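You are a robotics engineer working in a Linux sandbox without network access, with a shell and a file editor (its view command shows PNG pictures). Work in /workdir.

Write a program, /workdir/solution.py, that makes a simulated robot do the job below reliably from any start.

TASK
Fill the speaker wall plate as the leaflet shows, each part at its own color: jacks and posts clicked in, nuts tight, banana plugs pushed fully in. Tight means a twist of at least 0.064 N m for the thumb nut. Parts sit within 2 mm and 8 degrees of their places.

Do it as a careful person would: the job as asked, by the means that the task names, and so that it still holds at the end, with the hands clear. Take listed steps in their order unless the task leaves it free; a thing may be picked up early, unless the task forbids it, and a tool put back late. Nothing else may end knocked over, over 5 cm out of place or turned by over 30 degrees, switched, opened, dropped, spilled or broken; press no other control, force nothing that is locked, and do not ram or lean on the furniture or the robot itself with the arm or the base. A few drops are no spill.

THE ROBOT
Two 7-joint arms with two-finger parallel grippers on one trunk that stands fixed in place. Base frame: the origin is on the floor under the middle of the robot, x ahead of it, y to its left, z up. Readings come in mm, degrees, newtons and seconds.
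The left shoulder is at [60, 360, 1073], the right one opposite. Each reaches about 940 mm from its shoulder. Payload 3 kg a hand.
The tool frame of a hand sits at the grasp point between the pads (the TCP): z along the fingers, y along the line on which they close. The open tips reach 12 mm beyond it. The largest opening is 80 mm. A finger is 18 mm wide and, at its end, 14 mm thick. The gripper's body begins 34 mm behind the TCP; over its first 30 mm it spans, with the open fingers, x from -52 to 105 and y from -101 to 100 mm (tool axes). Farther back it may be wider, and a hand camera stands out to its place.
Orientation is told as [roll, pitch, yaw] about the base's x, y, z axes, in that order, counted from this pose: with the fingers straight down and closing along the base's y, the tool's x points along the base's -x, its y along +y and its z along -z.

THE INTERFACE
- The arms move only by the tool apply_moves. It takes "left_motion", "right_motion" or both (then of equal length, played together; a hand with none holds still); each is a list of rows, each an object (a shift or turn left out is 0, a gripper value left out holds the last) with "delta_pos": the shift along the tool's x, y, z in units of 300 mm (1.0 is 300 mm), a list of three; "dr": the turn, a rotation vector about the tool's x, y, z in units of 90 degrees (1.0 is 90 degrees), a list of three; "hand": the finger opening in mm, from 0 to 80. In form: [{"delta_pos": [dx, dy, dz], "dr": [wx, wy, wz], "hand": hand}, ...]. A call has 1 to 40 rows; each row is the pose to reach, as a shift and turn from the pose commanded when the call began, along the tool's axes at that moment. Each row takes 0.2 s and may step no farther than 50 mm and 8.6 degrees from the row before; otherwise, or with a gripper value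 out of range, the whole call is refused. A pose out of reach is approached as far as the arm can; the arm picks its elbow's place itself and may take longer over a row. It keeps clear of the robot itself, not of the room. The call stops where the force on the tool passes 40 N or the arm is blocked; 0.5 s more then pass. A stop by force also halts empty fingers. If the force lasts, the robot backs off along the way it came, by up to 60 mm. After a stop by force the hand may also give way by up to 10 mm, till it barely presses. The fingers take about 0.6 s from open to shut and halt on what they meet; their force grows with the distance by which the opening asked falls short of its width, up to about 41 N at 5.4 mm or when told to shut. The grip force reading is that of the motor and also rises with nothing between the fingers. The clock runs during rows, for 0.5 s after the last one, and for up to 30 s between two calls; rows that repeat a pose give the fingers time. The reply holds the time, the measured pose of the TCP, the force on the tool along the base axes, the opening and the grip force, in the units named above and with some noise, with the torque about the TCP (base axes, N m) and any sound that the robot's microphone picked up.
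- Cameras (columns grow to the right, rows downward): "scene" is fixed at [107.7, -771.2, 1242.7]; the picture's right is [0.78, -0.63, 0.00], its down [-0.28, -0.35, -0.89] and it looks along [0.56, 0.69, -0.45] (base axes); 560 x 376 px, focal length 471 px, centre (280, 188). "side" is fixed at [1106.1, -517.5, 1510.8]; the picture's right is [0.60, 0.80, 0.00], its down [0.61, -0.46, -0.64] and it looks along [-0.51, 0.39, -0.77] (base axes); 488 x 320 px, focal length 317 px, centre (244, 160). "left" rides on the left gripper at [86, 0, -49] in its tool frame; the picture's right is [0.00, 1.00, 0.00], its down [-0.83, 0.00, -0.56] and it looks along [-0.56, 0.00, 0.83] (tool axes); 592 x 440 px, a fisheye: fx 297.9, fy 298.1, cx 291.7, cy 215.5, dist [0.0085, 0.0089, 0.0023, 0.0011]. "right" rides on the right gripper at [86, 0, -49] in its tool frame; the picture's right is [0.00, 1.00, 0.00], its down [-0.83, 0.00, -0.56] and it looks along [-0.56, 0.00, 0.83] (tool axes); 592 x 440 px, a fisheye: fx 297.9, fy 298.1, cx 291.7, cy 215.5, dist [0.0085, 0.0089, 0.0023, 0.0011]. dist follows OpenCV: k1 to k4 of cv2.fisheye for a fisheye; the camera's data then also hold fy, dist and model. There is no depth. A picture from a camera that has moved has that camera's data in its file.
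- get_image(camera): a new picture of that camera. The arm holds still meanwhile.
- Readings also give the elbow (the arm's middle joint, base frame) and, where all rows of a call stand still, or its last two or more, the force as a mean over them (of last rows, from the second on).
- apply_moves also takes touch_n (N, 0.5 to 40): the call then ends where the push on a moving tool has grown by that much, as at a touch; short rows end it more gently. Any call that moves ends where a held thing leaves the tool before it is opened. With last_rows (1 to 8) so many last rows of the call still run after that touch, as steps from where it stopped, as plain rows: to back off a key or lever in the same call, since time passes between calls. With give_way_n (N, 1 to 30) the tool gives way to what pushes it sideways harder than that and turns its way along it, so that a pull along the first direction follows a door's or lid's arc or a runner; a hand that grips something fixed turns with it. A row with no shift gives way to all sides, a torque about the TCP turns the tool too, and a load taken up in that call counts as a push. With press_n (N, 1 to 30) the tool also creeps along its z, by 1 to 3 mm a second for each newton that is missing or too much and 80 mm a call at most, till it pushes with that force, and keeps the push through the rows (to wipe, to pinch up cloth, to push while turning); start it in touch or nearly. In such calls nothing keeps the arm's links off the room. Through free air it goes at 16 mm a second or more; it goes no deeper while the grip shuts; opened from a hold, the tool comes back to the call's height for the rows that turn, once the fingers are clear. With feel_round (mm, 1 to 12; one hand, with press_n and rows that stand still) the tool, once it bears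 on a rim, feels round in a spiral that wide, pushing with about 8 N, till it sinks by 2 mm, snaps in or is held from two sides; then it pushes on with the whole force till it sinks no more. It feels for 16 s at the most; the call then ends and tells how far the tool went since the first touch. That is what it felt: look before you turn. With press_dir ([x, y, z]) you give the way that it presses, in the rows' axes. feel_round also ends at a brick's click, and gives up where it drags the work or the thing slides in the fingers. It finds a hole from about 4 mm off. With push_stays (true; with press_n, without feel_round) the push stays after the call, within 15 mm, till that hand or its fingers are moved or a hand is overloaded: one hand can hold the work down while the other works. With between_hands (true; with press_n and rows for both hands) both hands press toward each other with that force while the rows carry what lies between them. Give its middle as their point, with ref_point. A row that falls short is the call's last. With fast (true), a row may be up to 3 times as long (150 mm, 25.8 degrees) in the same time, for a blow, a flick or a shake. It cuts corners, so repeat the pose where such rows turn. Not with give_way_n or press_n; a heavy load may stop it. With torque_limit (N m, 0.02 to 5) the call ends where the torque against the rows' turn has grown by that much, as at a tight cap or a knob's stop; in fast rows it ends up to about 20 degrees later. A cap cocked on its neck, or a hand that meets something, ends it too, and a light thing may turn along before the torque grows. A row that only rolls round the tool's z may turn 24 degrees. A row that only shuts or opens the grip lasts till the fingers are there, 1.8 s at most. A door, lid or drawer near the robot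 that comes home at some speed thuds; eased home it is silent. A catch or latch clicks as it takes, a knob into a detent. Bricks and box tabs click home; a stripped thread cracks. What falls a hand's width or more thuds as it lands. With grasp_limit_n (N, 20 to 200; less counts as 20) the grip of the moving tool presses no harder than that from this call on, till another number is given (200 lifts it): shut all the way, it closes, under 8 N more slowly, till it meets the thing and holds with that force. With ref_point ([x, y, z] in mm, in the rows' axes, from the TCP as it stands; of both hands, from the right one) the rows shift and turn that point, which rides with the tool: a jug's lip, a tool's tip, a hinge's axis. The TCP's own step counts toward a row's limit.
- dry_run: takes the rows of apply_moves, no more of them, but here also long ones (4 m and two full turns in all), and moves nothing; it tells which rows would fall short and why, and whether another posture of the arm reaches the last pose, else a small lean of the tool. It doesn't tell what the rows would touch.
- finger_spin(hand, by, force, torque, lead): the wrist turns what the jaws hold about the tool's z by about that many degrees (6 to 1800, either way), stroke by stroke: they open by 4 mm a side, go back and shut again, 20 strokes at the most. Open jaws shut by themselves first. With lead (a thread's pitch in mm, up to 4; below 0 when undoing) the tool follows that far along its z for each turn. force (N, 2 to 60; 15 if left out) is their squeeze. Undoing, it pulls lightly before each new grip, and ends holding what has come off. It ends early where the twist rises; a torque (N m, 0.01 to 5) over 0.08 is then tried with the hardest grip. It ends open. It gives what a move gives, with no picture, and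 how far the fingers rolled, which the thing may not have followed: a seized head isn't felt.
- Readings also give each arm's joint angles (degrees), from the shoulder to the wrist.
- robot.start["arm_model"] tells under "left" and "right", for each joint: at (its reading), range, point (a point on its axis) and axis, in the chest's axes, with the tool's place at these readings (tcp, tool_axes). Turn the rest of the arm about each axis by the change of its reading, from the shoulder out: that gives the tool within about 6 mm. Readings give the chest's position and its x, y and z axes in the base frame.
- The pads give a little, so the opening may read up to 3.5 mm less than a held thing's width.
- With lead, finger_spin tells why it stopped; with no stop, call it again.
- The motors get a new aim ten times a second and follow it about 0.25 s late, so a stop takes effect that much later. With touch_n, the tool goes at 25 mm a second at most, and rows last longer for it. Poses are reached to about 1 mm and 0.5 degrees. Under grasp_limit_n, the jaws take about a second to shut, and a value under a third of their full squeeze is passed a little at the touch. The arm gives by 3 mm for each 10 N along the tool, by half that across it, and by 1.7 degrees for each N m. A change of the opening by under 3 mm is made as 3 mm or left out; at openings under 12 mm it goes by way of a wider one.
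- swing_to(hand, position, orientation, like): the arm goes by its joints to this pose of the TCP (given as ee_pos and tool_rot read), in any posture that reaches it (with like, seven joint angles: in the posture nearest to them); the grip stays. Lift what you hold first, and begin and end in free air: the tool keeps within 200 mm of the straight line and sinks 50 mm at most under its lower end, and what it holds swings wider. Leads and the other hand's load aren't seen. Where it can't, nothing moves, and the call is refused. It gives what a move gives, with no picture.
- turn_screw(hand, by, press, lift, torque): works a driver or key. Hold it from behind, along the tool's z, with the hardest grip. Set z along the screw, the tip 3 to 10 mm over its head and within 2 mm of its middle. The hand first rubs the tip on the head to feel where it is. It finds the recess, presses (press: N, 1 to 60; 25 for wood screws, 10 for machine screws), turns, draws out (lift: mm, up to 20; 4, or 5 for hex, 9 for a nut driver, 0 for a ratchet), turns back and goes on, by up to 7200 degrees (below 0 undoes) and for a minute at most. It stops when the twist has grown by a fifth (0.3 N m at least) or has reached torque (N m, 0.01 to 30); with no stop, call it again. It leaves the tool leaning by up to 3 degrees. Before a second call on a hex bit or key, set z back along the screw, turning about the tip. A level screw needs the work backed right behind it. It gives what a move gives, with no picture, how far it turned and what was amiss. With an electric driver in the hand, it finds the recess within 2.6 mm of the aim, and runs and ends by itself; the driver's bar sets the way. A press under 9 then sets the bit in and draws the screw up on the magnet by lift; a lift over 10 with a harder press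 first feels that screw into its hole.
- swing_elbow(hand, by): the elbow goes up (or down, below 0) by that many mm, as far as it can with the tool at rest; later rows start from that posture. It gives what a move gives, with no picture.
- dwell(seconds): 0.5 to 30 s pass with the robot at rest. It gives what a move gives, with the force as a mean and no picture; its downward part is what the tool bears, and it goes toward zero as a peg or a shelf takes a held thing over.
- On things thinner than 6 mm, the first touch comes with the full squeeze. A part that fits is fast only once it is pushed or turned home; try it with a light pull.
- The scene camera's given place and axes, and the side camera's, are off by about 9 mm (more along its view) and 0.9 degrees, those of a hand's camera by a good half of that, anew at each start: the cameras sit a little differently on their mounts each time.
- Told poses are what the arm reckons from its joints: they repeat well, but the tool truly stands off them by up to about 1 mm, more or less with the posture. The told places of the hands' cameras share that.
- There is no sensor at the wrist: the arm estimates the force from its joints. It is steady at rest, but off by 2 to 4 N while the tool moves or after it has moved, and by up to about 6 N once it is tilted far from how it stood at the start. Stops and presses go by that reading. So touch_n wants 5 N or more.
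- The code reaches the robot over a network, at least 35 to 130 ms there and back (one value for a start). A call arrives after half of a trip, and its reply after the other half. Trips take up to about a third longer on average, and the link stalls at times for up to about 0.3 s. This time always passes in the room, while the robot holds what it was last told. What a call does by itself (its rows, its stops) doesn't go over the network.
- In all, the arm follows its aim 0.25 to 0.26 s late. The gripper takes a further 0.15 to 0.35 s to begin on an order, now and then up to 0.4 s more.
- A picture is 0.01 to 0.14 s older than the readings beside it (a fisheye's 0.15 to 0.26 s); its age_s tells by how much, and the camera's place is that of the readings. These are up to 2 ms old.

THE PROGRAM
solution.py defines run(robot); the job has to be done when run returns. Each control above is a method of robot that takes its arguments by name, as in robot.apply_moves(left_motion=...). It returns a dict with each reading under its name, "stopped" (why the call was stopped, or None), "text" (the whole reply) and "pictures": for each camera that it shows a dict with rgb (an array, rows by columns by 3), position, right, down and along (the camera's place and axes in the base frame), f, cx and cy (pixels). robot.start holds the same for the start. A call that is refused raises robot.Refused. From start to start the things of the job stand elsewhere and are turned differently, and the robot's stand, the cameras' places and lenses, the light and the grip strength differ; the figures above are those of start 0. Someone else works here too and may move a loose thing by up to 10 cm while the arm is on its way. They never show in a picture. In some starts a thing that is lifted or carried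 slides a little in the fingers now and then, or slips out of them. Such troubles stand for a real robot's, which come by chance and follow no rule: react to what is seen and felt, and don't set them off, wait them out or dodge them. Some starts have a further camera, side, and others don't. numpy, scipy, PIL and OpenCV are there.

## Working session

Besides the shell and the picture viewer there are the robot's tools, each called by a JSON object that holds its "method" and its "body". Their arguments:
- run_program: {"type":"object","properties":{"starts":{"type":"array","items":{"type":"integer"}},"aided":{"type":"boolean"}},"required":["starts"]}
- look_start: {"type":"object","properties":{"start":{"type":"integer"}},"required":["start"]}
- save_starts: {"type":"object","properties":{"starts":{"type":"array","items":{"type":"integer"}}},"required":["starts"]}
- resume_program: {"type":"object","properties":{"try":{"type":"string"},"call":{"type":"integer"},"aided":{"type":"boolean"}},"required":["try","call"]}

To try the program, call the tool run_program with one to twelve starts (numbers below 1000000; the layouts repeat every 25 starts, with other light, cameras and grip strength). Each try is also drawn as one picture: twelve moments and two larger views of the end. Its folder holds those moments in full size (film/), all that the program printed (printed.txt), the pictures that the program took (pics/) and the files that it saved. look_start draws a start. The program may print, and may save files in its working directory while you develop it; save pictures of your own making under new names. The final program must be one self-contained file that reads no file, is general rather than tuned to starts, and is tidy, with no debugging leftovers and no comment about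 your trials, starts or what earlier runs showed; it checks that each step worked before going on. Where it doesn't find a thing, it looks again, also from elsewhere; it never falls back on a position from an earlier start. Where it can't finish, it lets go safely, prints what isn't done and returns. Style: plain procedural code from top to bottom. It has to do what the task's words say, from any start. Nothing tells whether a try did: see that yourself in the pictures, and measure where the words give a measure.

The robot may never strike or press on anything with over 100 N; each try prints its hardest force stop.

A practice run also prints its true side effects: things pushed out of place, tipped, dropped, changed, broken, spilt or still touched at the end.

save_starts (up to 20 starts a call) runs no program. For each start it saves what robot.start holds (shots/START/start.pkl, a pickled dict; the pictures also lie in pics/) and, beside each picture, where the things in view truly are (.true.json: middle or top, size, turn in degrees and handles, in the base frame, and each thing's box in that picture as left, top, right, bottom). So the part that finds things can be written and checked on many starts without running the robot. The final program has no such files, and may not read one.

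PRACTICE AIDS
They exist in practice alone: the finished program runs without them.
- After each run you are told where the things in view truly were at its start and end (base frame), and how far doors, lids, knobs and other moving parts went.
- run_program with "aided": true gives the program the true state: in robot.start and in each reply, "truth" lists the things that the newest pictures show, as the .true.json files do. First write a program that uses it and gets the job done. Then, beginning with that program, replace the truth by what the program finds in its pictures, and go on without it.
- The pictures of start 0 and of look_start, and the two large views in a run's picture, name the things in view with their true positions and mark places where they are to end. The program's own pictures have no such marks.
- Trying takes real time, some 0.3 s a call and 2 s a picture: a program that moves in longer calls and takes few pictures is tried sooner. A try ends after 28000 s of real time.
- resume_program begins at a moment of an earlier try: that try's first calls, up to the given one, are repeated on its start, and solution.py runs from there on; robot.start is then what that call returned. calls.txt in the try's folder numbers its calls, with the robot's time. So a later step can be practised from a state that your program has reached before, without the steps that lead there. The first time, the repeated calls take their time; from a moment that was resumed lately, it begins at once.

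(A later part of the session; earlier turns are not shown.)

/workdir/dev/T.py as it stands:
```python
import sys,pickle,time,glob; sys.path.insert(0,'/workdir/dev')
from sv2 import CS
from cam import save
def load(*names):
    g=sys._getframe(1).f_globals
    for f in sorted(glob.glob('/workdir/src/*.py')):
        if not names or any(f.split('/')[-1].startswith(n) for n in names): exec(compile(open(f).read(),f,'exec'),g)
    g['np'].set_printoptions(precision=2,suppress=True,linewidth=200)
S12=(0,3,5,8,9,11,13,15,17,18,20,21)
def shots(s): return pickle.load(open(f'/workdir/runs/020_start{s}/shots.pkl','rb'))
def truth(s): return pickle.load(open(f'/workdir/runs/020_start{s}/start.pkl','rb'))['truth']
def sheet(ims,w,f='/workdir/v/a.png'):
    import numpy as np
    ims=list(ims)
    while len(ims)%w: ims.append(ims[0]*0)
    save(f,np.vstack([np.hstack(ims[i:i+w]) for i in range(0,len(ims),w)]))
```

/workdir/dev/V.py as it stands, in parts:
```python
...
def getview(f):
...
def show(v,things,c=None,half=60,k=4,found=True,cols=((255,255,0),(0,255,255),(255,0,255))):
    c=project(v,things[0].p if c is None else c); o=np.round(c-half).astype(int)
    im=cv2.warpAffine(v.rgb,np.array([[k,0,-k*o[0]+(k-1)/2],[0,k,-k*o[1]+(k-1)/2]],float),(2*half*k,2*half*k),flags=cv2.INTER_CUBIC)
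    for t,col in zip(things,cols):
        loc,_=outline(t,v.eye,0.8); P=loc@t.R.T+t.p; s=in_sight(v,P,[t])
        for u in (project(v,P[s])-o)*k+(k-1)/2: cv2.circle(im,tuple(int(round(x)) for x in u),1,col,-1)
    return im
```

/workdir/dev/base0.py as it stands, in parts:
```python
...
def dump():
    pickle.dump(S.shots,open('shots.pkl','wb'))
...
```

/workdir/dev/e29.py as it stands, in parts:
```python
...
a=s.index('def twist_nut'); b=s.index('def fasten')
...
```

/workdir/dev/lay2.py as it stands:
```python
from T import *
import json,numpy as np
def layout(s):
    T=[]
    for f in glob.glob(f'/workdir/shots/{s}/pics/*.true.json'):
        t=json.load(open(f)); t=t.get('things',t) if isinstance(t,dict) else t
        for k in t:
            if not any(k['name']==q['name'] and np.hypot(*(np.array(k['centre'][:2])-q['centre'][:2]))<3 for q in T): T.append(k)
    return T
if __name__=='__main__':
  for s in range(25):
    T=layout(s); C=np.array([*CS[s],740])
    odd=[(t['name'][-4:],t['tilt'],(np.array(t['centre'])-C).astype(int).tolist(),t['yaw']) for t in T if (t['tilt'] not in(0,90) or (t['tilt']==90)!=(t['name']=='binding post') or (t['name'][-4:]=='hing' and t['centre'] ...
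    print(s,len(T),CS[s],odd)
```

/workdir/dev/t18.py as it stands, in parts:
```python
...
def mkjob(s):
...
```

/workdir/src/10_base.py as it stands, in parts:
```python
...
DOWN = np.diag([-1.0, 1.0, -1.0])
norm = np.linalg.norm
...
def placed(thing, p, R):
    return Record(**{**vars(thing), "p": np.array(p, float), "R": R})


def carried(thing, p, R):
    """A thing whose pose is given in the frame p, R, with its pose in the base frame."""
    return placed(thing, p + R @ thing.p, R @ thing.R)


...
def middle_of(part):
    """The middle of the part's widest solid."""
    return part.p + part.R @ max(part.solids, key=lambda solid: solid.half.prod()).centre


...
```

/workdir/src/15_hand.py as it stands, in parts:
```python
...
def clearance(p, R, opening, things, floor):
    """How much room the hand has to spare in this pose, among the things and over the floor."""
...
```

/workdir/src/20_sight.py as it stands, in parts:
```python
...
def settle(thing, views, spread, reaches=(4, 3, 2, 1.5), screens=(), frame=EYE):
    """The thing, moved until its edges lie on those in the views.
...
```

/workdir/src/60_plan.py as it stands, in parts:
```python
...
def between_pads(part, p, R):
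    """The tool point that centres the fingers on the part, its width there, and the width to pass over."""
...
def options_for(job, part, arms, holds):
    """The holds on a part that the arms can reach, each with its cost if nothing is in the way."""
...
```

```bash
cd /workdir && for s in 18 17 0; do echo == $s; n=$(grep -m1 -n "stops so far" runs/037_start$s/log.txt | cut -d: -f1); sed -n "$((n-3)),$((n))p" runs/037_start$s/log.txt | sed -e "s/the force on the tool changed[^']*//; s/'grasp_limit_n': /G/; s/'touch_n': /T/; s/  */ /g; s/np.float64//g; s/array//g" | cut -c1-210; done; echo; echo == 18 jack; grep -E "option.*jack|fits|held jack|lowered|felt|SETB|marks" runs/037_start18/log.txt | sed -e "s/  */ /g; s/np.float64//g; s/array//g" | awk '/SETBACK the jack stays/{print p4; print p3; print p2; print p1; print; n++; if(n>1) exit} {p4=p3;p3=p2;p2=p1;p1=$0} /option|fits/{o=$0; if(/fits/) print}' | cut -c1-170 | tail -14
```

```text
== 18
613 t1092/1902 top of nut 0.3
614 t1098/1913 mv r 26 [ 461. -242.8 831.9] e [-0.1 -0.8 1.6] 0.2 F [1.1, 1.0, 3.1] o 0.0 
614 t1098/1913 rubbed 0.1 [-0.08 -0.83 0. ]
615 t1102/1918 mv r 27 [ 461.1 -242.2 831.7] e [ 0. -0.2 1.6] 119.2 F [1.6, -0.2, -1.1] o 4.4 ['stops so far: 1, the hardest at 40 N', 'stopped in row 16 (right hand): the force on the tool passed its limit at 
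== 17
427 t662/1195 mv l 2 [610.4 -38.3 842.4] e [-0.1 0.4 0.4] 0.2 F [1.0, -0.5, 0.3] o 8.4 
428 t667/1202 mv l 21 [610.6 -39.1 818.9] e [ 0.2 -0.6 7.6] 0.1 F [0.3, 0.7, 1.6] o 8.4 {T6} ["stopped in row 19 (left hand): 's line, as far along as the tool got"]
428 t667/1202 lowered 1.4 [ 0.08 -0.44 0. ]
429 t670/1209 mv l 11 [610. -39.1 815.9] e [ 2.1 -1.9 12. ] 0.8 F [-0.2, 0.0, 2.2] o 8.4 {T26} ['heard: snap', 'stops so far: 1, the hardest at 40 N', 'stopped in row 11 (left hand): the force on the tool passe
== 0
336 t595/991 fits [((0.39), ([ 0.4, -0.5, 0.4])), ((0.41), ([-1.5, -0.6, 1.5])), ((0.09), ([-1. , 0.7, 4.8]))]
336 t595/991 held bushing match 0.39 shift [ 0.38 -0.54 0.38] turn [-0.05 -1.58 -0. ] tilt 2 | true off [ 0.3 0.4 -0.3] tilt 1 yaw 4.0
336 t595/991 marks 0.90 [-0.94 -0.36 -0.17] [ 0. -0.03 -0.38]
337 t597/994 mv r 2 [ 759.1 -137.8 813.9] e [-0.6 0.5 4.6] 0.7 F [-0.7, 0.9, 1.2] o 20.5 ['stops so far: 1, the hardest at 40 N', 'stopped in row 2 (right hand): the force on the tool passed its limit at 40 N (

== 18 jack
81 t146/277 fits [((0.45), ([-1.5, 1. , 2. ])), ((0.45), ([-1.2, 0.7, 2.3])), ((0.44), ([-0.7, 0.3, 2.9]))]
91 t164/308 fits [((0.29), ([-0.4, 0.4, -0.4])), ((0.21), ([-1.4, 0.3, 1.7])), ((0.36), ([ 2.3, -0. , 5.9]))]
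91 t164/308 held jack match 0.29 shift [-0.44 0.36 -0.41] turn [-0.08 0.14 0.03] tilt 0 
91 t164/308 marks 0.89 [-1.06 -0.68 -0.42] [ 0. 0.01 -0. ]
94 t168/315 lowered 15.0 [ 0.26 -0.12 0. ]
96 t177/329 felt 13.7 [2.04 2.33 0. ]
96 t177/329 SETBACK the jack stays 14 mm above its place
99 t178/333 fits [((0.19), ([ 0.3, -0.9, 0.4])), ((0.16), ([-1.3, -1.1, 2.1])), ((0.46), ([ 1.5, -1.6, 6.1]))]
99 t178/333 held jack match 0.46 shift [ 1.47 -1.61 6.14] turn [ 0.13 0.5 -0.09] tilt 1 
99 t178/333 marks 0.95 [-0.41 -0.84 0.04] [0.01 0.01 0.03]
104 t184/343 lowered 19.3 [ 0.23 -0.3 0. ]
106 t198/364 felt 14.2 [-5.32 -2.11 0. ]
106 t198/364 SETBACK the jack stays 14 mm above its place
```

```bash
cd /workdir/dev && cat > g1.py <<'EOF'
from V import *
ims=[]
for f in ('037_start18/v0091','037_start18/v0099','037_start18/v0081'):
    v=getview('/workdir/runs/'+f+'.pkl'); h=carried(v.arm.held,v.arm.p,v.arm.R)
    print(f,v.arm.name,v.arm.opening,v.arm.held.p,v.arm.held.style)
    ims.append(show(v,[h],half=60,k=3))
v=getview('/workdir/runs/037_start0/v0336.pkl'); print(v.arm.p,v.arm.R[:,0],v.d['joints'],[(b.p,b.solids[0].half) for b in v.d['bulky']])
ims.append(cv2.resize(v.rgb,(484,360)))
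cv2.imwrite('/workdir/v/a.png',np.hstack(ims)[...,::-1])
EOF
python3 g1.py; ./lg 037_start0 337 343 200 | grep -v fits | head -8
```

```text
037_start18/v0091 left 7.4 [ 0.14 -0.   17.49] top
037_start18/v0099 left 7.4 [-0.3   0.36 17.08] top
337 t597/994 mv r 2 [ 759.1 -137.8 813.9] e [-0.6 0.5 4.6] 0.7 F [-0.7, 0.9, 1.2] o 20.5 ['stops so far: 1, the hardest at 40 N', 'stop2 the force on the tool passed its limit at 40 N (the readings ar
337 t597/994 SETBACK the right arm did not get to [ 760. -138. 809.]
337 t597/994 STEP goals 15 held [None, ('bushing', 'fit')]
339 t600/1001 mv r 12 [ 712.5 -242.1 823.1] e [-0.1 -0.1 -0.4] 0.2 F [-1.1, 0.2, -1.3] o 20.5 ['stops so far: 1, the hardest at 40 N']
340 t600/1003 held bushing match 0.37 shift [-2.28 0.2 1.79] turn [0.02 0.13 0. ] tilt 0 | true off [-1.9 0.4 1.6] tilt 2 yaw 4.0
340 t600/1003 marks 0.87 [-0.53 0.07 0.13] [-0. -0. -0.01]
341 t602/1006 mv r 2 [ 709.6 -242.3 811.6] e [-0.2 -0.2 0.1] 0.2 F [0.1, 0.6, 0.6] o 20.5 ['stops so far: 1, the hardest at 40 N']
342 t604/1010 mv r 11 [ 710.1 -243. 805.7] e [ 0.4 -0.8 10.5] 0.2 F [-0.3, 1.0, 1.8] o 20.5 {T6} ['stops so far: 1, the hardest at 40 N', "stop7 's line, as far along as the tool got"]Traceback (most recent call last):
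  File "/workdir/dev/g1.py", line 4, in <module>
    v=getview('/workdir/runs/'+f+'.pkl'); h=carried(v.arm.held,v.arm.p,v.arm.R)
                                            ~~~~~~~^^^^^^^^^^^^^^^^^^^^^^^^^^^^
  File "/workdir/src/10_base.py", line 185, in carried
    return placed(thing, p + R @ thing.p, R @ thing.R)
                                 ^^^^^^^
AttributeError: 'NoneType' object has no attribute 'p'
```

View /workdir/v/a.png

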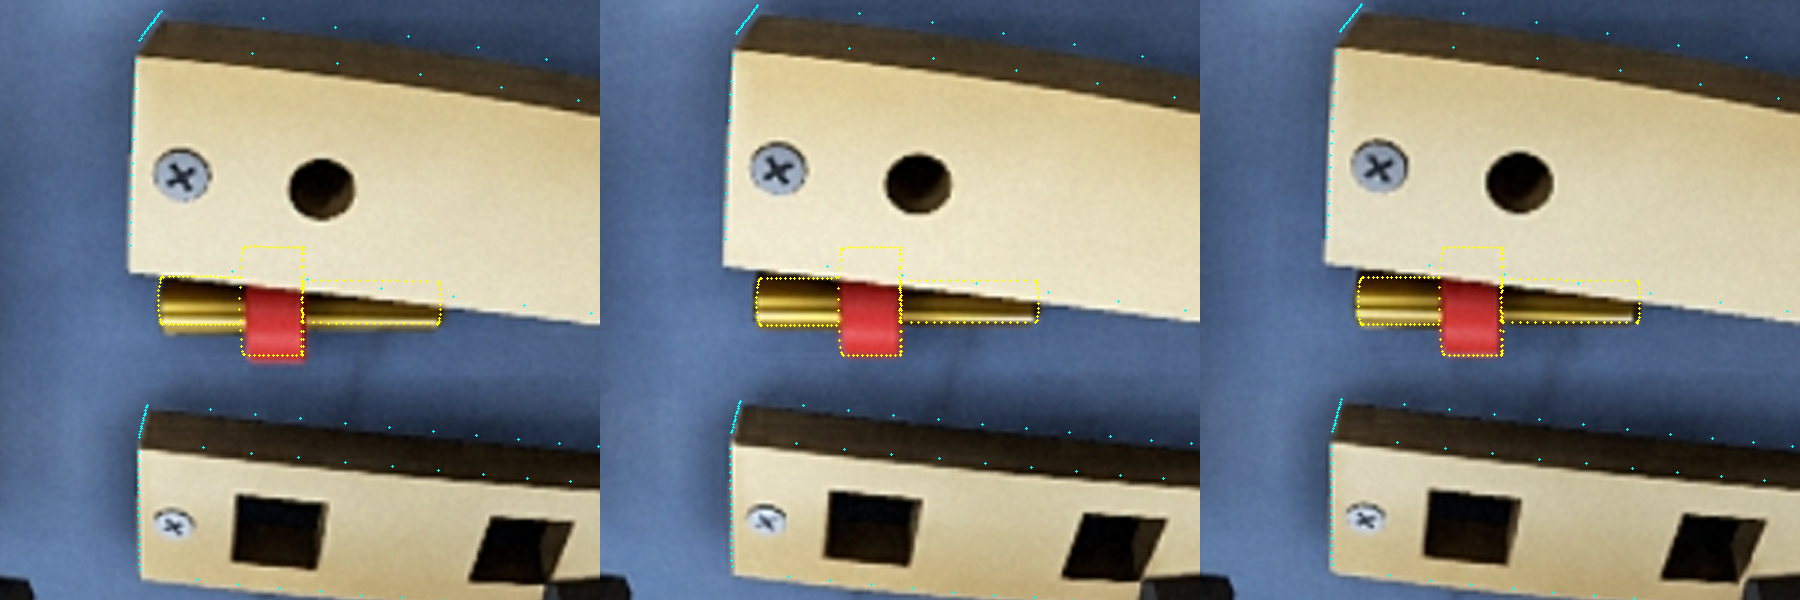

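```bash
cd /workdir/dev && sed -i 's/h=carried(v.arm.held,v.arm.p,v.arm.R)/A=next(a for a in v.arms if a.held); h=carried(A.held,A.p,A.R)/; s/v.arm.opening,v.arm.held.p,v.arm.held.style/A.opening,A.held.p/' g1.py && python3 g1.py; cd ..; grep -E "^(7[0-9]|8[0-9]|90) " runs/037_start18/log.txt | grep -E "option|G20|grasp_limit_n': 20|again" | sed -e "s/  */ /g" | cut -c1-140
```

```text
037_start18/v0091 left 7.4 [ 0.14 -0.   17.49]
037_start18/v0099 left 7.4 [-0.3   0.36 17.08]
037_start18/v0081 left 16.0 [-10.23  -0.     4.11]
[ 759.1 -138.9  823.2] [-1. -0.  0.] [156.2, -77.7, -110.8, 74.4, -71.8, 74.0, 45.5] [(array([ 919.93, -249.76,  741.  ]), array([ 60.  , 212.24, 147.5 ])), (array([ 741.25, -694.42,  741.  ]), array([ 52., 144.,  55.])), (array([ 848.36, -360.85,  741.  ]), array([33.95, 36.73, 22.5 ]))]
72 t130/250 again purple jack [-152.5 112.1 10.3] tilt 81 head 61 share 0.86 match 0.63 
73 t130/251 option right purple jack foot hand over [327. -89. 755.] lean 0 twist 16 open 30/14 cost 11.1 room 238
76 t137/257 mv r 1 [327.2 -88.8 754.9] e [ 0. 0.6 -0.1] 0.1 F [2.1, 2.2, -0.7] o 16.0 {'grasp_limit_n': 20} 
77 t137/259 mv r 1 [327.2 -88.8 754.9] e [ 0. 0.6 -0.1] 0.1 F [2.1, 2.3, -0.6] o 16.0 {'grasp_limit_n': 200} 
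84 t152/286 mv l 1 [399.2 24.9 874.4] e [0.1 0.1 0.3] 0.3 F [0.4, 2.2, 3.3] o 18.1 {'grasp_limit_n': 20} 
85 t152/287 mv l 1 [399.2 25.3 874.3] e [0.1 0.5 0.2] 0.2 F [0.2, 2.0, 3.1] o 17.9 {'grasp_limit_n': 200} 
86 t154/290 mv r 1 [400.1 0.3 859.2] e [0.1 0. 0.2] 0.4 F [2.1, 0.2, -2.6] o 23.9 {'grasp_limit_n': 200} 
```

View /workdir/v/a.png

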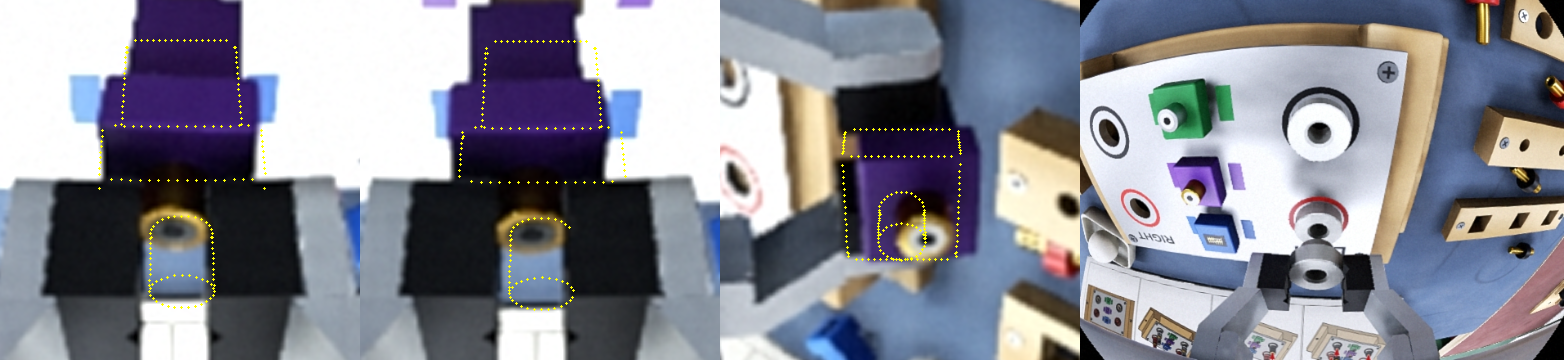

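```bash
cd /workdir && grep -E "option|SETB|again|survey .*(bushing)|top of|lowered|felt" runs/037_start0/log.txt | awk '$1>337' | sed -e "s/  */ /g" | cut -c1-150 | head -24; echo; grep -nE "SETBACK the jack is no" runs/037_start13/log.txt | cut -c1-60;  n=$(grep -m1 -n "SETBACK the jack is no" runs/037_start13/log.txt | cut -d: -f1); sed -n "$((n-12)),$((n))p" runs/037_start13/log.txt | grep -vE "fits|STEP" | sed -e "s/the force on the tool changed[^']*//; s/'grasp_limit_n': /G/; s/'touch_n': /T/; s/  */ /g" | cut -c1-150; ls runs/037_start13/film | tail -4
```

```text
342 t604/1010 lowered 4.4 [ 0.23 -0.87 0. ]
343 t608/1019 mv r 3 [ 712.1 -241.8 799.5] e [ 2. 1.2 -6.2] 0.4 F [-1.9, -1.3, 2.0] o 20.5 {'press_n': 6, 'feel_round': 3} ['the right tool went since
344 t609/1022 felt -1.8 [ 2.46 0.27 -0. ]
351 t617/1033 top of bushing -0.3
353 t618/1036 option right white bushing top fit [ 868. -192. 763.] lean 16 twist 151 open 33/21 cost 28.9 room -1
358 t628/1052 again white bushing [133.9 -1.9 6.3] tilt 0 head -0 share 0.88 match 0.65 | true off [ 0.4 -0.1 -1.3] tilt 0 yaw 103.0
362 t628/1057 option right white bushing top fit [ 870. -192. 763.] lean 16 twist 167 open 33/21 cost 40.3 room -2
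376 t655/1094 lowered -0.2 [ 0.44 -0.21 -0. ]
386 t667/1110 top of bushing 0.2
389 t672/1117 option left white bushing foot hand over [ 759. -138. 809.] lean 40 twist 133 open 33/12 cost 39.7 room 102
393 t679/1128 again white bushing [23.4 49.2 50.8] tilt 0 head -0 share 0.47 match 0.55 | true off [ 1.1 3.2 -6.8] tilt 0 yaw 82.0
394 t679/1129 option left white bushing top move [ 759. -141. 808.] lean 32 twist 6 open 33/21 cost 34.1 room 148
398 t693/1143 SETBACK the fingers closed to 0 mm on a bushing of 21 mm
400 t698/1150 option right white bushing top fit [ 759. -141. 806.] lean 0 twist 13 open 33/21 cost 1.0 room 98
404 t704/1159 again white bushing [25.2 55.2 53.3] tilt 56 head -132 share 0.47 match 0.29 | true off [-0.1 -2.3 -8.8] tilt 0 yaw 82.0
405 t704/1160 option right white bushing top fit [ 755. -146. 803.] lean 40 twist -120 open 35/22 cost 34.5 room 84
409 t718/1172 SETBACK the fingers closed to 0 mm on a bushing of 22 mm
410 t718/1173 option right white bushing top move [ 751. -145. 804.] lean 24 twist 35 open 33/21 cost 39.8 room 84
414 t726/1187 SETBACK the bushing is not where it was
450 t779/1293 survey white bushing [24.2 51.3 52.3] tilt 180 head -180 share 0.50 match 0.20 
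452 t810/1319 option left white bushing foot hand over [ 760. -139. 809.] lean 32 twist -140 open 33/12 cost 42.9 room 119
456 t818/1332 again white bushing [26.3 50.8 50.8] tilt 0 head 0 share 0.48 match 0.59 | true off [-0.8 1.5 -6.7] tilt 0 yaw 89.0
457 t818/1333 option left white bushing top move [ 762. -140. 808.] lean 24 twist -11 open 33/21 cost 35.1 room 121
461 t830/1345 SETBACK the fingers closed to 0 mm on a bushing of 21 mm

131:113 t191/339 SETBACK the jack is no longer between the f
102 t176/317 option left blue jack foot hand over [328. 33. 755.] lean 0 twist -9 open 31/15 cost 11.8 room 236
103 t180/320 mv l 14 [326.2 33. 889.9] e [-1.4 0.2 -0.1] 0.2 F [-0.4, -0.7, 1.3] o 31.1 
105 t181/323 mv l 3 [327.4 32.8 819.6] e [-0.2 -0. -0.4] 0.0 F [-0.6, -1.0, 1.2] o 31.1 
106 t181/326 again blue jack [-152. 117.6 10.4] tilt 80 head -57 share 0.85 match 0.43 
107 t181/327 option left blue jack foot hand over [327. 36. 755.] lean 0 twist -6 open 31/15 cost 11.3 room 238
108 t183/328 mv l 2 [326.8 36.3 784.9] e [ 0.1 -0. -0.1] 0.3 F [-0.2, -0.9, 1.0] o 31.1 
109 t185/330 mv l 8 [326.4 35.8 754.9] e [-0.3 -0.5 -0.1] 0.1 F [-1.6, -0.7, 1.4] o 31.1 {T8} 
110 t187/332 mv l 1 [326.4 35.8 754.9] e [-0.3 -0.5 -0.1] 0.1 F [-1.6, -0.6, 1.5] o 16.1 {G20} 
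111 t188/333 mv l 1 [326.4 35.8 754.9] e [-0.3 -0.5 -0.1] 0.1 F [-1.6, -0.4, 1.5] o 15.7 {G200} 
112 t189/335 mv l 4 [326.2 35.8 799.7] e [-0.5 -0.5 -0.3] 0.1 F [-1.5, -1.2, 0.7] o 15.7 
113 t191/339 mv l 18 [362.5 18.8 920.3] e [-37.5 18.8 61.5] 26.9 F [0.1, -0.1, 0.0] o 0.0 ['heard: thud', 'stopped in row 9 (left hand): the held thin
113 t191/339 SETBACK the jack is no longer between the fingers
08_347s.png
09_442s.png
10_588s.png
11_708s.png
```

```bash
cd /workdir && python3 - <<'EOF'
import cv2,glob,numpy as np
fs=sorted(glob.glob('runs/037_start13/film/*')); print([f.split('/')[-1] for f in fs])
im=cv2.imread('runs/037_start13/film.png'); print(im.shape)
a=cv2.imread(fs[-1]); print(a.shape)
h=im.shape[0]; cv2.imwrite('v/a.png',im[int(h*0.6):][::1])
EOF
grep -c "no longer between" runs/03[467]*/printed.txt | tr '\n' ' '; grep -h -B1 "no longer between" runs/03[467]*/log.txt | grep " mv " | sed -e "s/  */ /g; s/F \[[^]]*\]//" | cut -c1-175
```

```text
['00_0s.png', '01_29s.png', '02_55s.png', '03_78s.png', '04_121s.png', '05_153s.png', '06_203s.png', '07_279s.png', '08_347s.png', '09_442s.png', '10_588s.png', '11_708s.png']
(1000, 1280, 3)
(400, 640, 3)
runs/034_start0/printed.txt:0 runs/034_start11/printed.txt:0 runs/034_start13/printed.txt:0 runs/034_start17/printed.txt:0 runs/034_start18/printed.txt:1 runs/034_start20/printed.txt:0 runs/034_start21/printed.txt:0 runs/034_start22/printed.txt:0 runs/034_start3/printed.txt:0 runs/034_start5/printed.txt:1 runs/034_start6/printed.txt:0 runs/034_start8/printed.txt:0 runs/036_start13/printed.txt:0 runs/036_start17/printed.txt:0 runs/036_start18/printed.txt:0 runs/037_start0/printed.txt:2 runs/037_start13/printed.txt:1 runs/037_start17/printed.txt:0 runs/037_start18/printed.txt:0 runs/037_start21/printed.txt:0 runs/037_start22/printed.txt:0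 runs/037_start4/printed.txt:1 runs/037_start5/printed.txt:1 387 t845/1826 mv r 24 [348.2 -58.1 920.1] e [ 11. 28.5 139.7] 12.4  o 0.0 ['heard: thud', 'stopped in row 17 (right hand): the held thing left the tool; the commanded pose is 
536 t1115/2247 mv r 28 [398.2 -0.6 920.6] e [-1.8 -0.6 27.4] 8.6  o 0.0 ['heard: thud', 'stops so far: 1, the hardest at 40 N', 'stopped in row 25 (right hand): the held thing
114 t210/357 mv l 4 [857.4 12.9 803.8] e [-0.2 -0.1 0.4] 0.2  o 0.0 ['stopped in row 4 (left hand): the held thing left the tool; the commanded pose is now the measured one']
286 t510/837 mv r 7 [ 756.5 -139.8 805.7] e [-0.7 0.3 9. ] 0.6  o 0.0 {'touch_n': 6} ["stopped in row 4 (right hand): the force on the tool changed by as much as was asked; th
113 t191/339 mv l 18 [362.5 18.8 920.3] e [-37.5 18.8 61.5] 26.9  o 0.0 ['heard: thud', 'stopped in row 9 (left hand): the held thing left the tool; the commanded pose is now 
248 t393/695 mv r 17 [ 710.4 -141.7 822.6] e [ 0.2 -0.5 -0. ] 0.3  o 0.0 
460 t721/1258 mv l 4 [482.7 95.4 790.7] e [ 0.2 -0.3 -11.4] 0.2  o 0.0 ['stopped in row 3 (left hand): the held thing left the tool; the commanded pose is now the measured one
```

View /workdir/v/a.png

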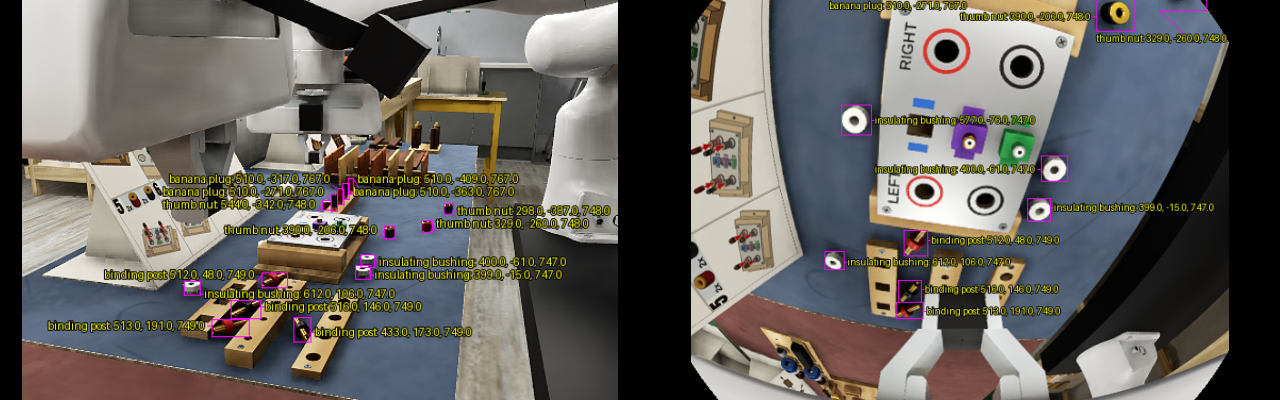

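```bash
cd /workdir/dev && cat > g2.py <<'EOF'
from V import *
import glob,re
C={"post": 0.5, "nut": 8.6, "bushing": 0.95, "plug": 6.5}
rows=[]
for run in sorted(glob.glob('/workdir/runs/037*')+glob.glob('/workdir/runs/034*')):
    for l in open(run+'/log.txt'):
        m=re.match(r'(\d+) \S+ held (\w+) match',l)
        if not m or m[2]=='jack': continue
        try: v=getview(f'{run}/v{int(m[1]):04d}.pkl')
        except Exception as e: continue
        A=v.arm
        if not A.held: continue
        part=carried(A.held,A.p,A.R); c=lambda p:p.p+p.R[:,2]*C[p.kind]
        near=[t for t in v.d['truth'] or [] if part.kind in t['name'] and norm(c(part)-t['centre'])<20]
        if not near: continue
        t=np.array(min(near,key=lambda t:norm(c(part)-t['centre']))['centre'])+[0,0,0.7]
        F=[settle(placed(part,part.p+s*A.R[:,2],part.R),[v],(sx,0.4,0.6,0.2,1.3,0.2),(6,4,3,2,1.5),frame=A.R) for s,sx in((0,1),(2.5,.4),(5,.4))]
        rows.append((run[-11:],m[1],part.kind,(t-c(part))@A.R,[(f.match,(c(f)-c(part))@A.R) for f in F]))
pickle.dump(rows,open('g2.pkl','wb'))
for r in rows:
    if abs(r[3][2])>1.6 or max(f[0] for f in r[4][1:])>r[4][0][0]+0.03: print(r[0],r[1],r[2],np.round(r[3],1),' '.join('%.2f%s'%(m,np.round(d,1)) for m,d in r[4]))
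for k in C:
    E=np.array([r[3]-r[4][0][1] for r in rows if r[2]==k]); P=np.array([r[3] for r in rows if r[2]==k]); print(k,len(E),'fit err',E.mean(0).round(1),E.std(0).round(1),'prior',P.mean(0).round(1),P.std(0).round(1))
EOF
cat > g3.py <<'EOF'
from t18 import *
for s,at in((15,(95,42)),(9,(21,239)),(9,(21,286))):
    job=mkjob(s)
    for a in job.arms: a.R=DOWN
    job.loose=[p for p in job.loose if p.kind=='post']
    for p in job.loose: p.share=p.match=1
    part=min(job.loose,key=lambda p:norm((middle_of(p)-job.kit.p)[:2]-at))
    if s==9: job.loose=[p for p in job.loose if abs((middle_of(p)-job.kit.p)[0]-21)<5 and (middle_of(p)-job.kit.p)[1]>220]
    else: print([(np.round(b.p-job.kit.p),b.solids[0].half) for b in job.bulky])
    out=[]
    for o in options_for(job,part,job.arms,rough_holds):
        c=between_pads(part,o.p,o.R)
        if not c: continue
        k=clearance(c[0],o.R,c[2]+4,[job.kit],740)
        if k<-6: continue
        l=clearance(c[0],o.R,c[2]+4,[p for p in job.loose if p is not part],740)
        b=min(clearance(c[0]+h*Z,o.R,c[2]+4,job.bulky,0) for h in(0,50,140))
        out.append((min(k,l,b+14),k,l,b,o.arm.name,np.round(o.R[:,2],2),round(math.degrees(math.asin(abs(o.R[:,1]@part.R[:,2])))),round(c[1]),round(c[2])))
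    print(s,at,len(out))
    for r in sorted(out,key=lambda r:-r[0])[:4]: print('  ',np.round(r[:4],1),*r[4:])
EOF
(python3 g2.py > g2.log 2>&1 &); python3 g3.py; sleep 100; cat g2.log | cut -c1-150 | tail -32
```

```text
[(array([162.,  -6.,   0.]), array([ 60.  , 214.15, 147.5 ])), (array([  42., -502.,    0.]), array([ 54., 180.,  75.])), (array([ 151., -322.,    0.]), array([39.84, 42.8 , 22.5 ]))]
15 (95, 42) 21
   [-4.7 -4.7  inf  4.1] left [ 0.22 -0.34 -0.91] 20 19 19
   [-4.7 -4.7  inf  2.3] left [ 0.22 -0.34 -0.91] 20 19 19
   [-4.7 -4.7  inf  5.9] left [ 0.22 -0.34 -0.91] 20 19 19
   [-4.7 -4.7  inf  7.8] left [ 0.22 -0.34 -0.91] 20 19 19
9 (21, 239) 721
   [ -1.4  -0.5  -1.4 138.2] left [ 0.63 -0.11 -0.77] 90 44 44
   [ -1.4  -0.5  -1.4 138.2] right [ 0.63 -0.11 -0.77] 90 44 44
   [ -1.6  -1.6   8.7 132.5] left [ 0.63 -0.11 -0.77] 90 9 9
   [ -1.6  -1.6   8.7 132.5] right [ 0.63 -0.11 -0.77] 90 9 9
9 (21, 286) 860
   [-0.5  0.  -0.5 64. ] left [-0.61 -0.19 -0.77] 30 20 25
   [ -1.   -1.    0.7 137.4] left [ 0.64  0.08 -0.77] 40 25 29
   [ -1.   -1.    0.7 137.4] right [ 0.64  0.08 -0.77] 40 25 29
   [-1.2 -0.9 -1.2 78.6] left [-0.51 -0.15 -0.85] 30 21 25
034_start18 343 post [-1.5  0.5  1.7] 0.54[ 0.6 -0.1  0.9] 0.58[-0.4 -0.2  2. ] 0.60[-0.9 -0.2  2.7]
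/034_start5 377 bushing [-1.7 -0.7  2.7] 0.29[1.  0.7 0.8] 0.29[-0.2  0.4  2.2] 0.29[-0.6  0.1  3.2]
/034_start5 454 post [-0.4 -0.2  2.1] 0.55[0.8 0.1 0.9] 0.55[-0.3  0.1  2. ] 0.53[-1.   0.2  2.8]
/034_start5 502 post [-0.7 -0.4  1.6] 0.57[0.9 0.5 0.6] 0.55[-0.3  0.4  1.8] 0.54[-0.9  0.4  2.5]
/037_start0 282 bushing [-0.6  0.3  3.2] 0.41[ 2.  -0.7  1.4] 0.42[-0.  -0.6  2.7] 0.42[-0.6 -0.5  3.2]
037_start18 424 post [-1.4  0.9  0.6] 0.53[-0.6 -0.4  0.1] 0.56[-0.9 -0.4  0.5] 0.19[-0.1 -0.4  4.7]
/037_start4 337 bushing [-0.   0.3 -2.2] 0.39[-1.1  0.5 -0.2] 0.12[-0.2 -0.3  1.9] 0.20[0.4 0.3 6.1]
/037_start4 488 post [-0.8 -0.3 -2.3] 0.62[-0.8  0.3 -0.3] 0.26[0.2 0.2 2.8] 0.21[0.2 0.3 5. ]
/037_start4 534 post [-0.8 -0.4 -2.2] 0.62[-0.4  0.2 -0.4] 0.61[-0.7  0.3 -0. ] 0.22[0.2 0.2 5.2]
/037_start4 866 nut [-0.3  0.2 -1.9] 0.36[-0.1  0.6 -0.8] 0.29[-0.5  0.3  1.2] 0.10[0.2 0.2 5.7]
/037_start5 519 post [-0.6 -0.7  0.9] 0.53[0.1 0.  0.2] 0.57[-0.6  0.   1.1] 0.27[0.1 0.  4.7]
/037_start5 1065 plug [ 1.4 -0.2 -0.5] 0.43[-0.7  0.2 -0.1] 0.50[-0.7  0.2  0.9] 0.17[0.2 0.1 5.6]
post 27 fit err [-0.3  0.2 -0.1] [0.9 0.6 0.8] prior [-0.5  0.1  0.1] [0.6 0.5 1. ]
nut 17 fit err [-0.3  0.   0. ] [0.7 0.6 0.4] prior [-0.3  0.1 -0.1] [0.7 0.5 0.7]
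bushing 33 fit err [-0.7 -0.  -0.1] [0.9 0.6 0.7] prior [-0.7  0.   0.1] [0.6 0.5 0.9]
plug 12 fit err [ 0.7 -0.  -0.2] [0.7 0.5 0.6] prior [ 0.5  0.1 -0.2] [0.6 0.3 0.8]
```

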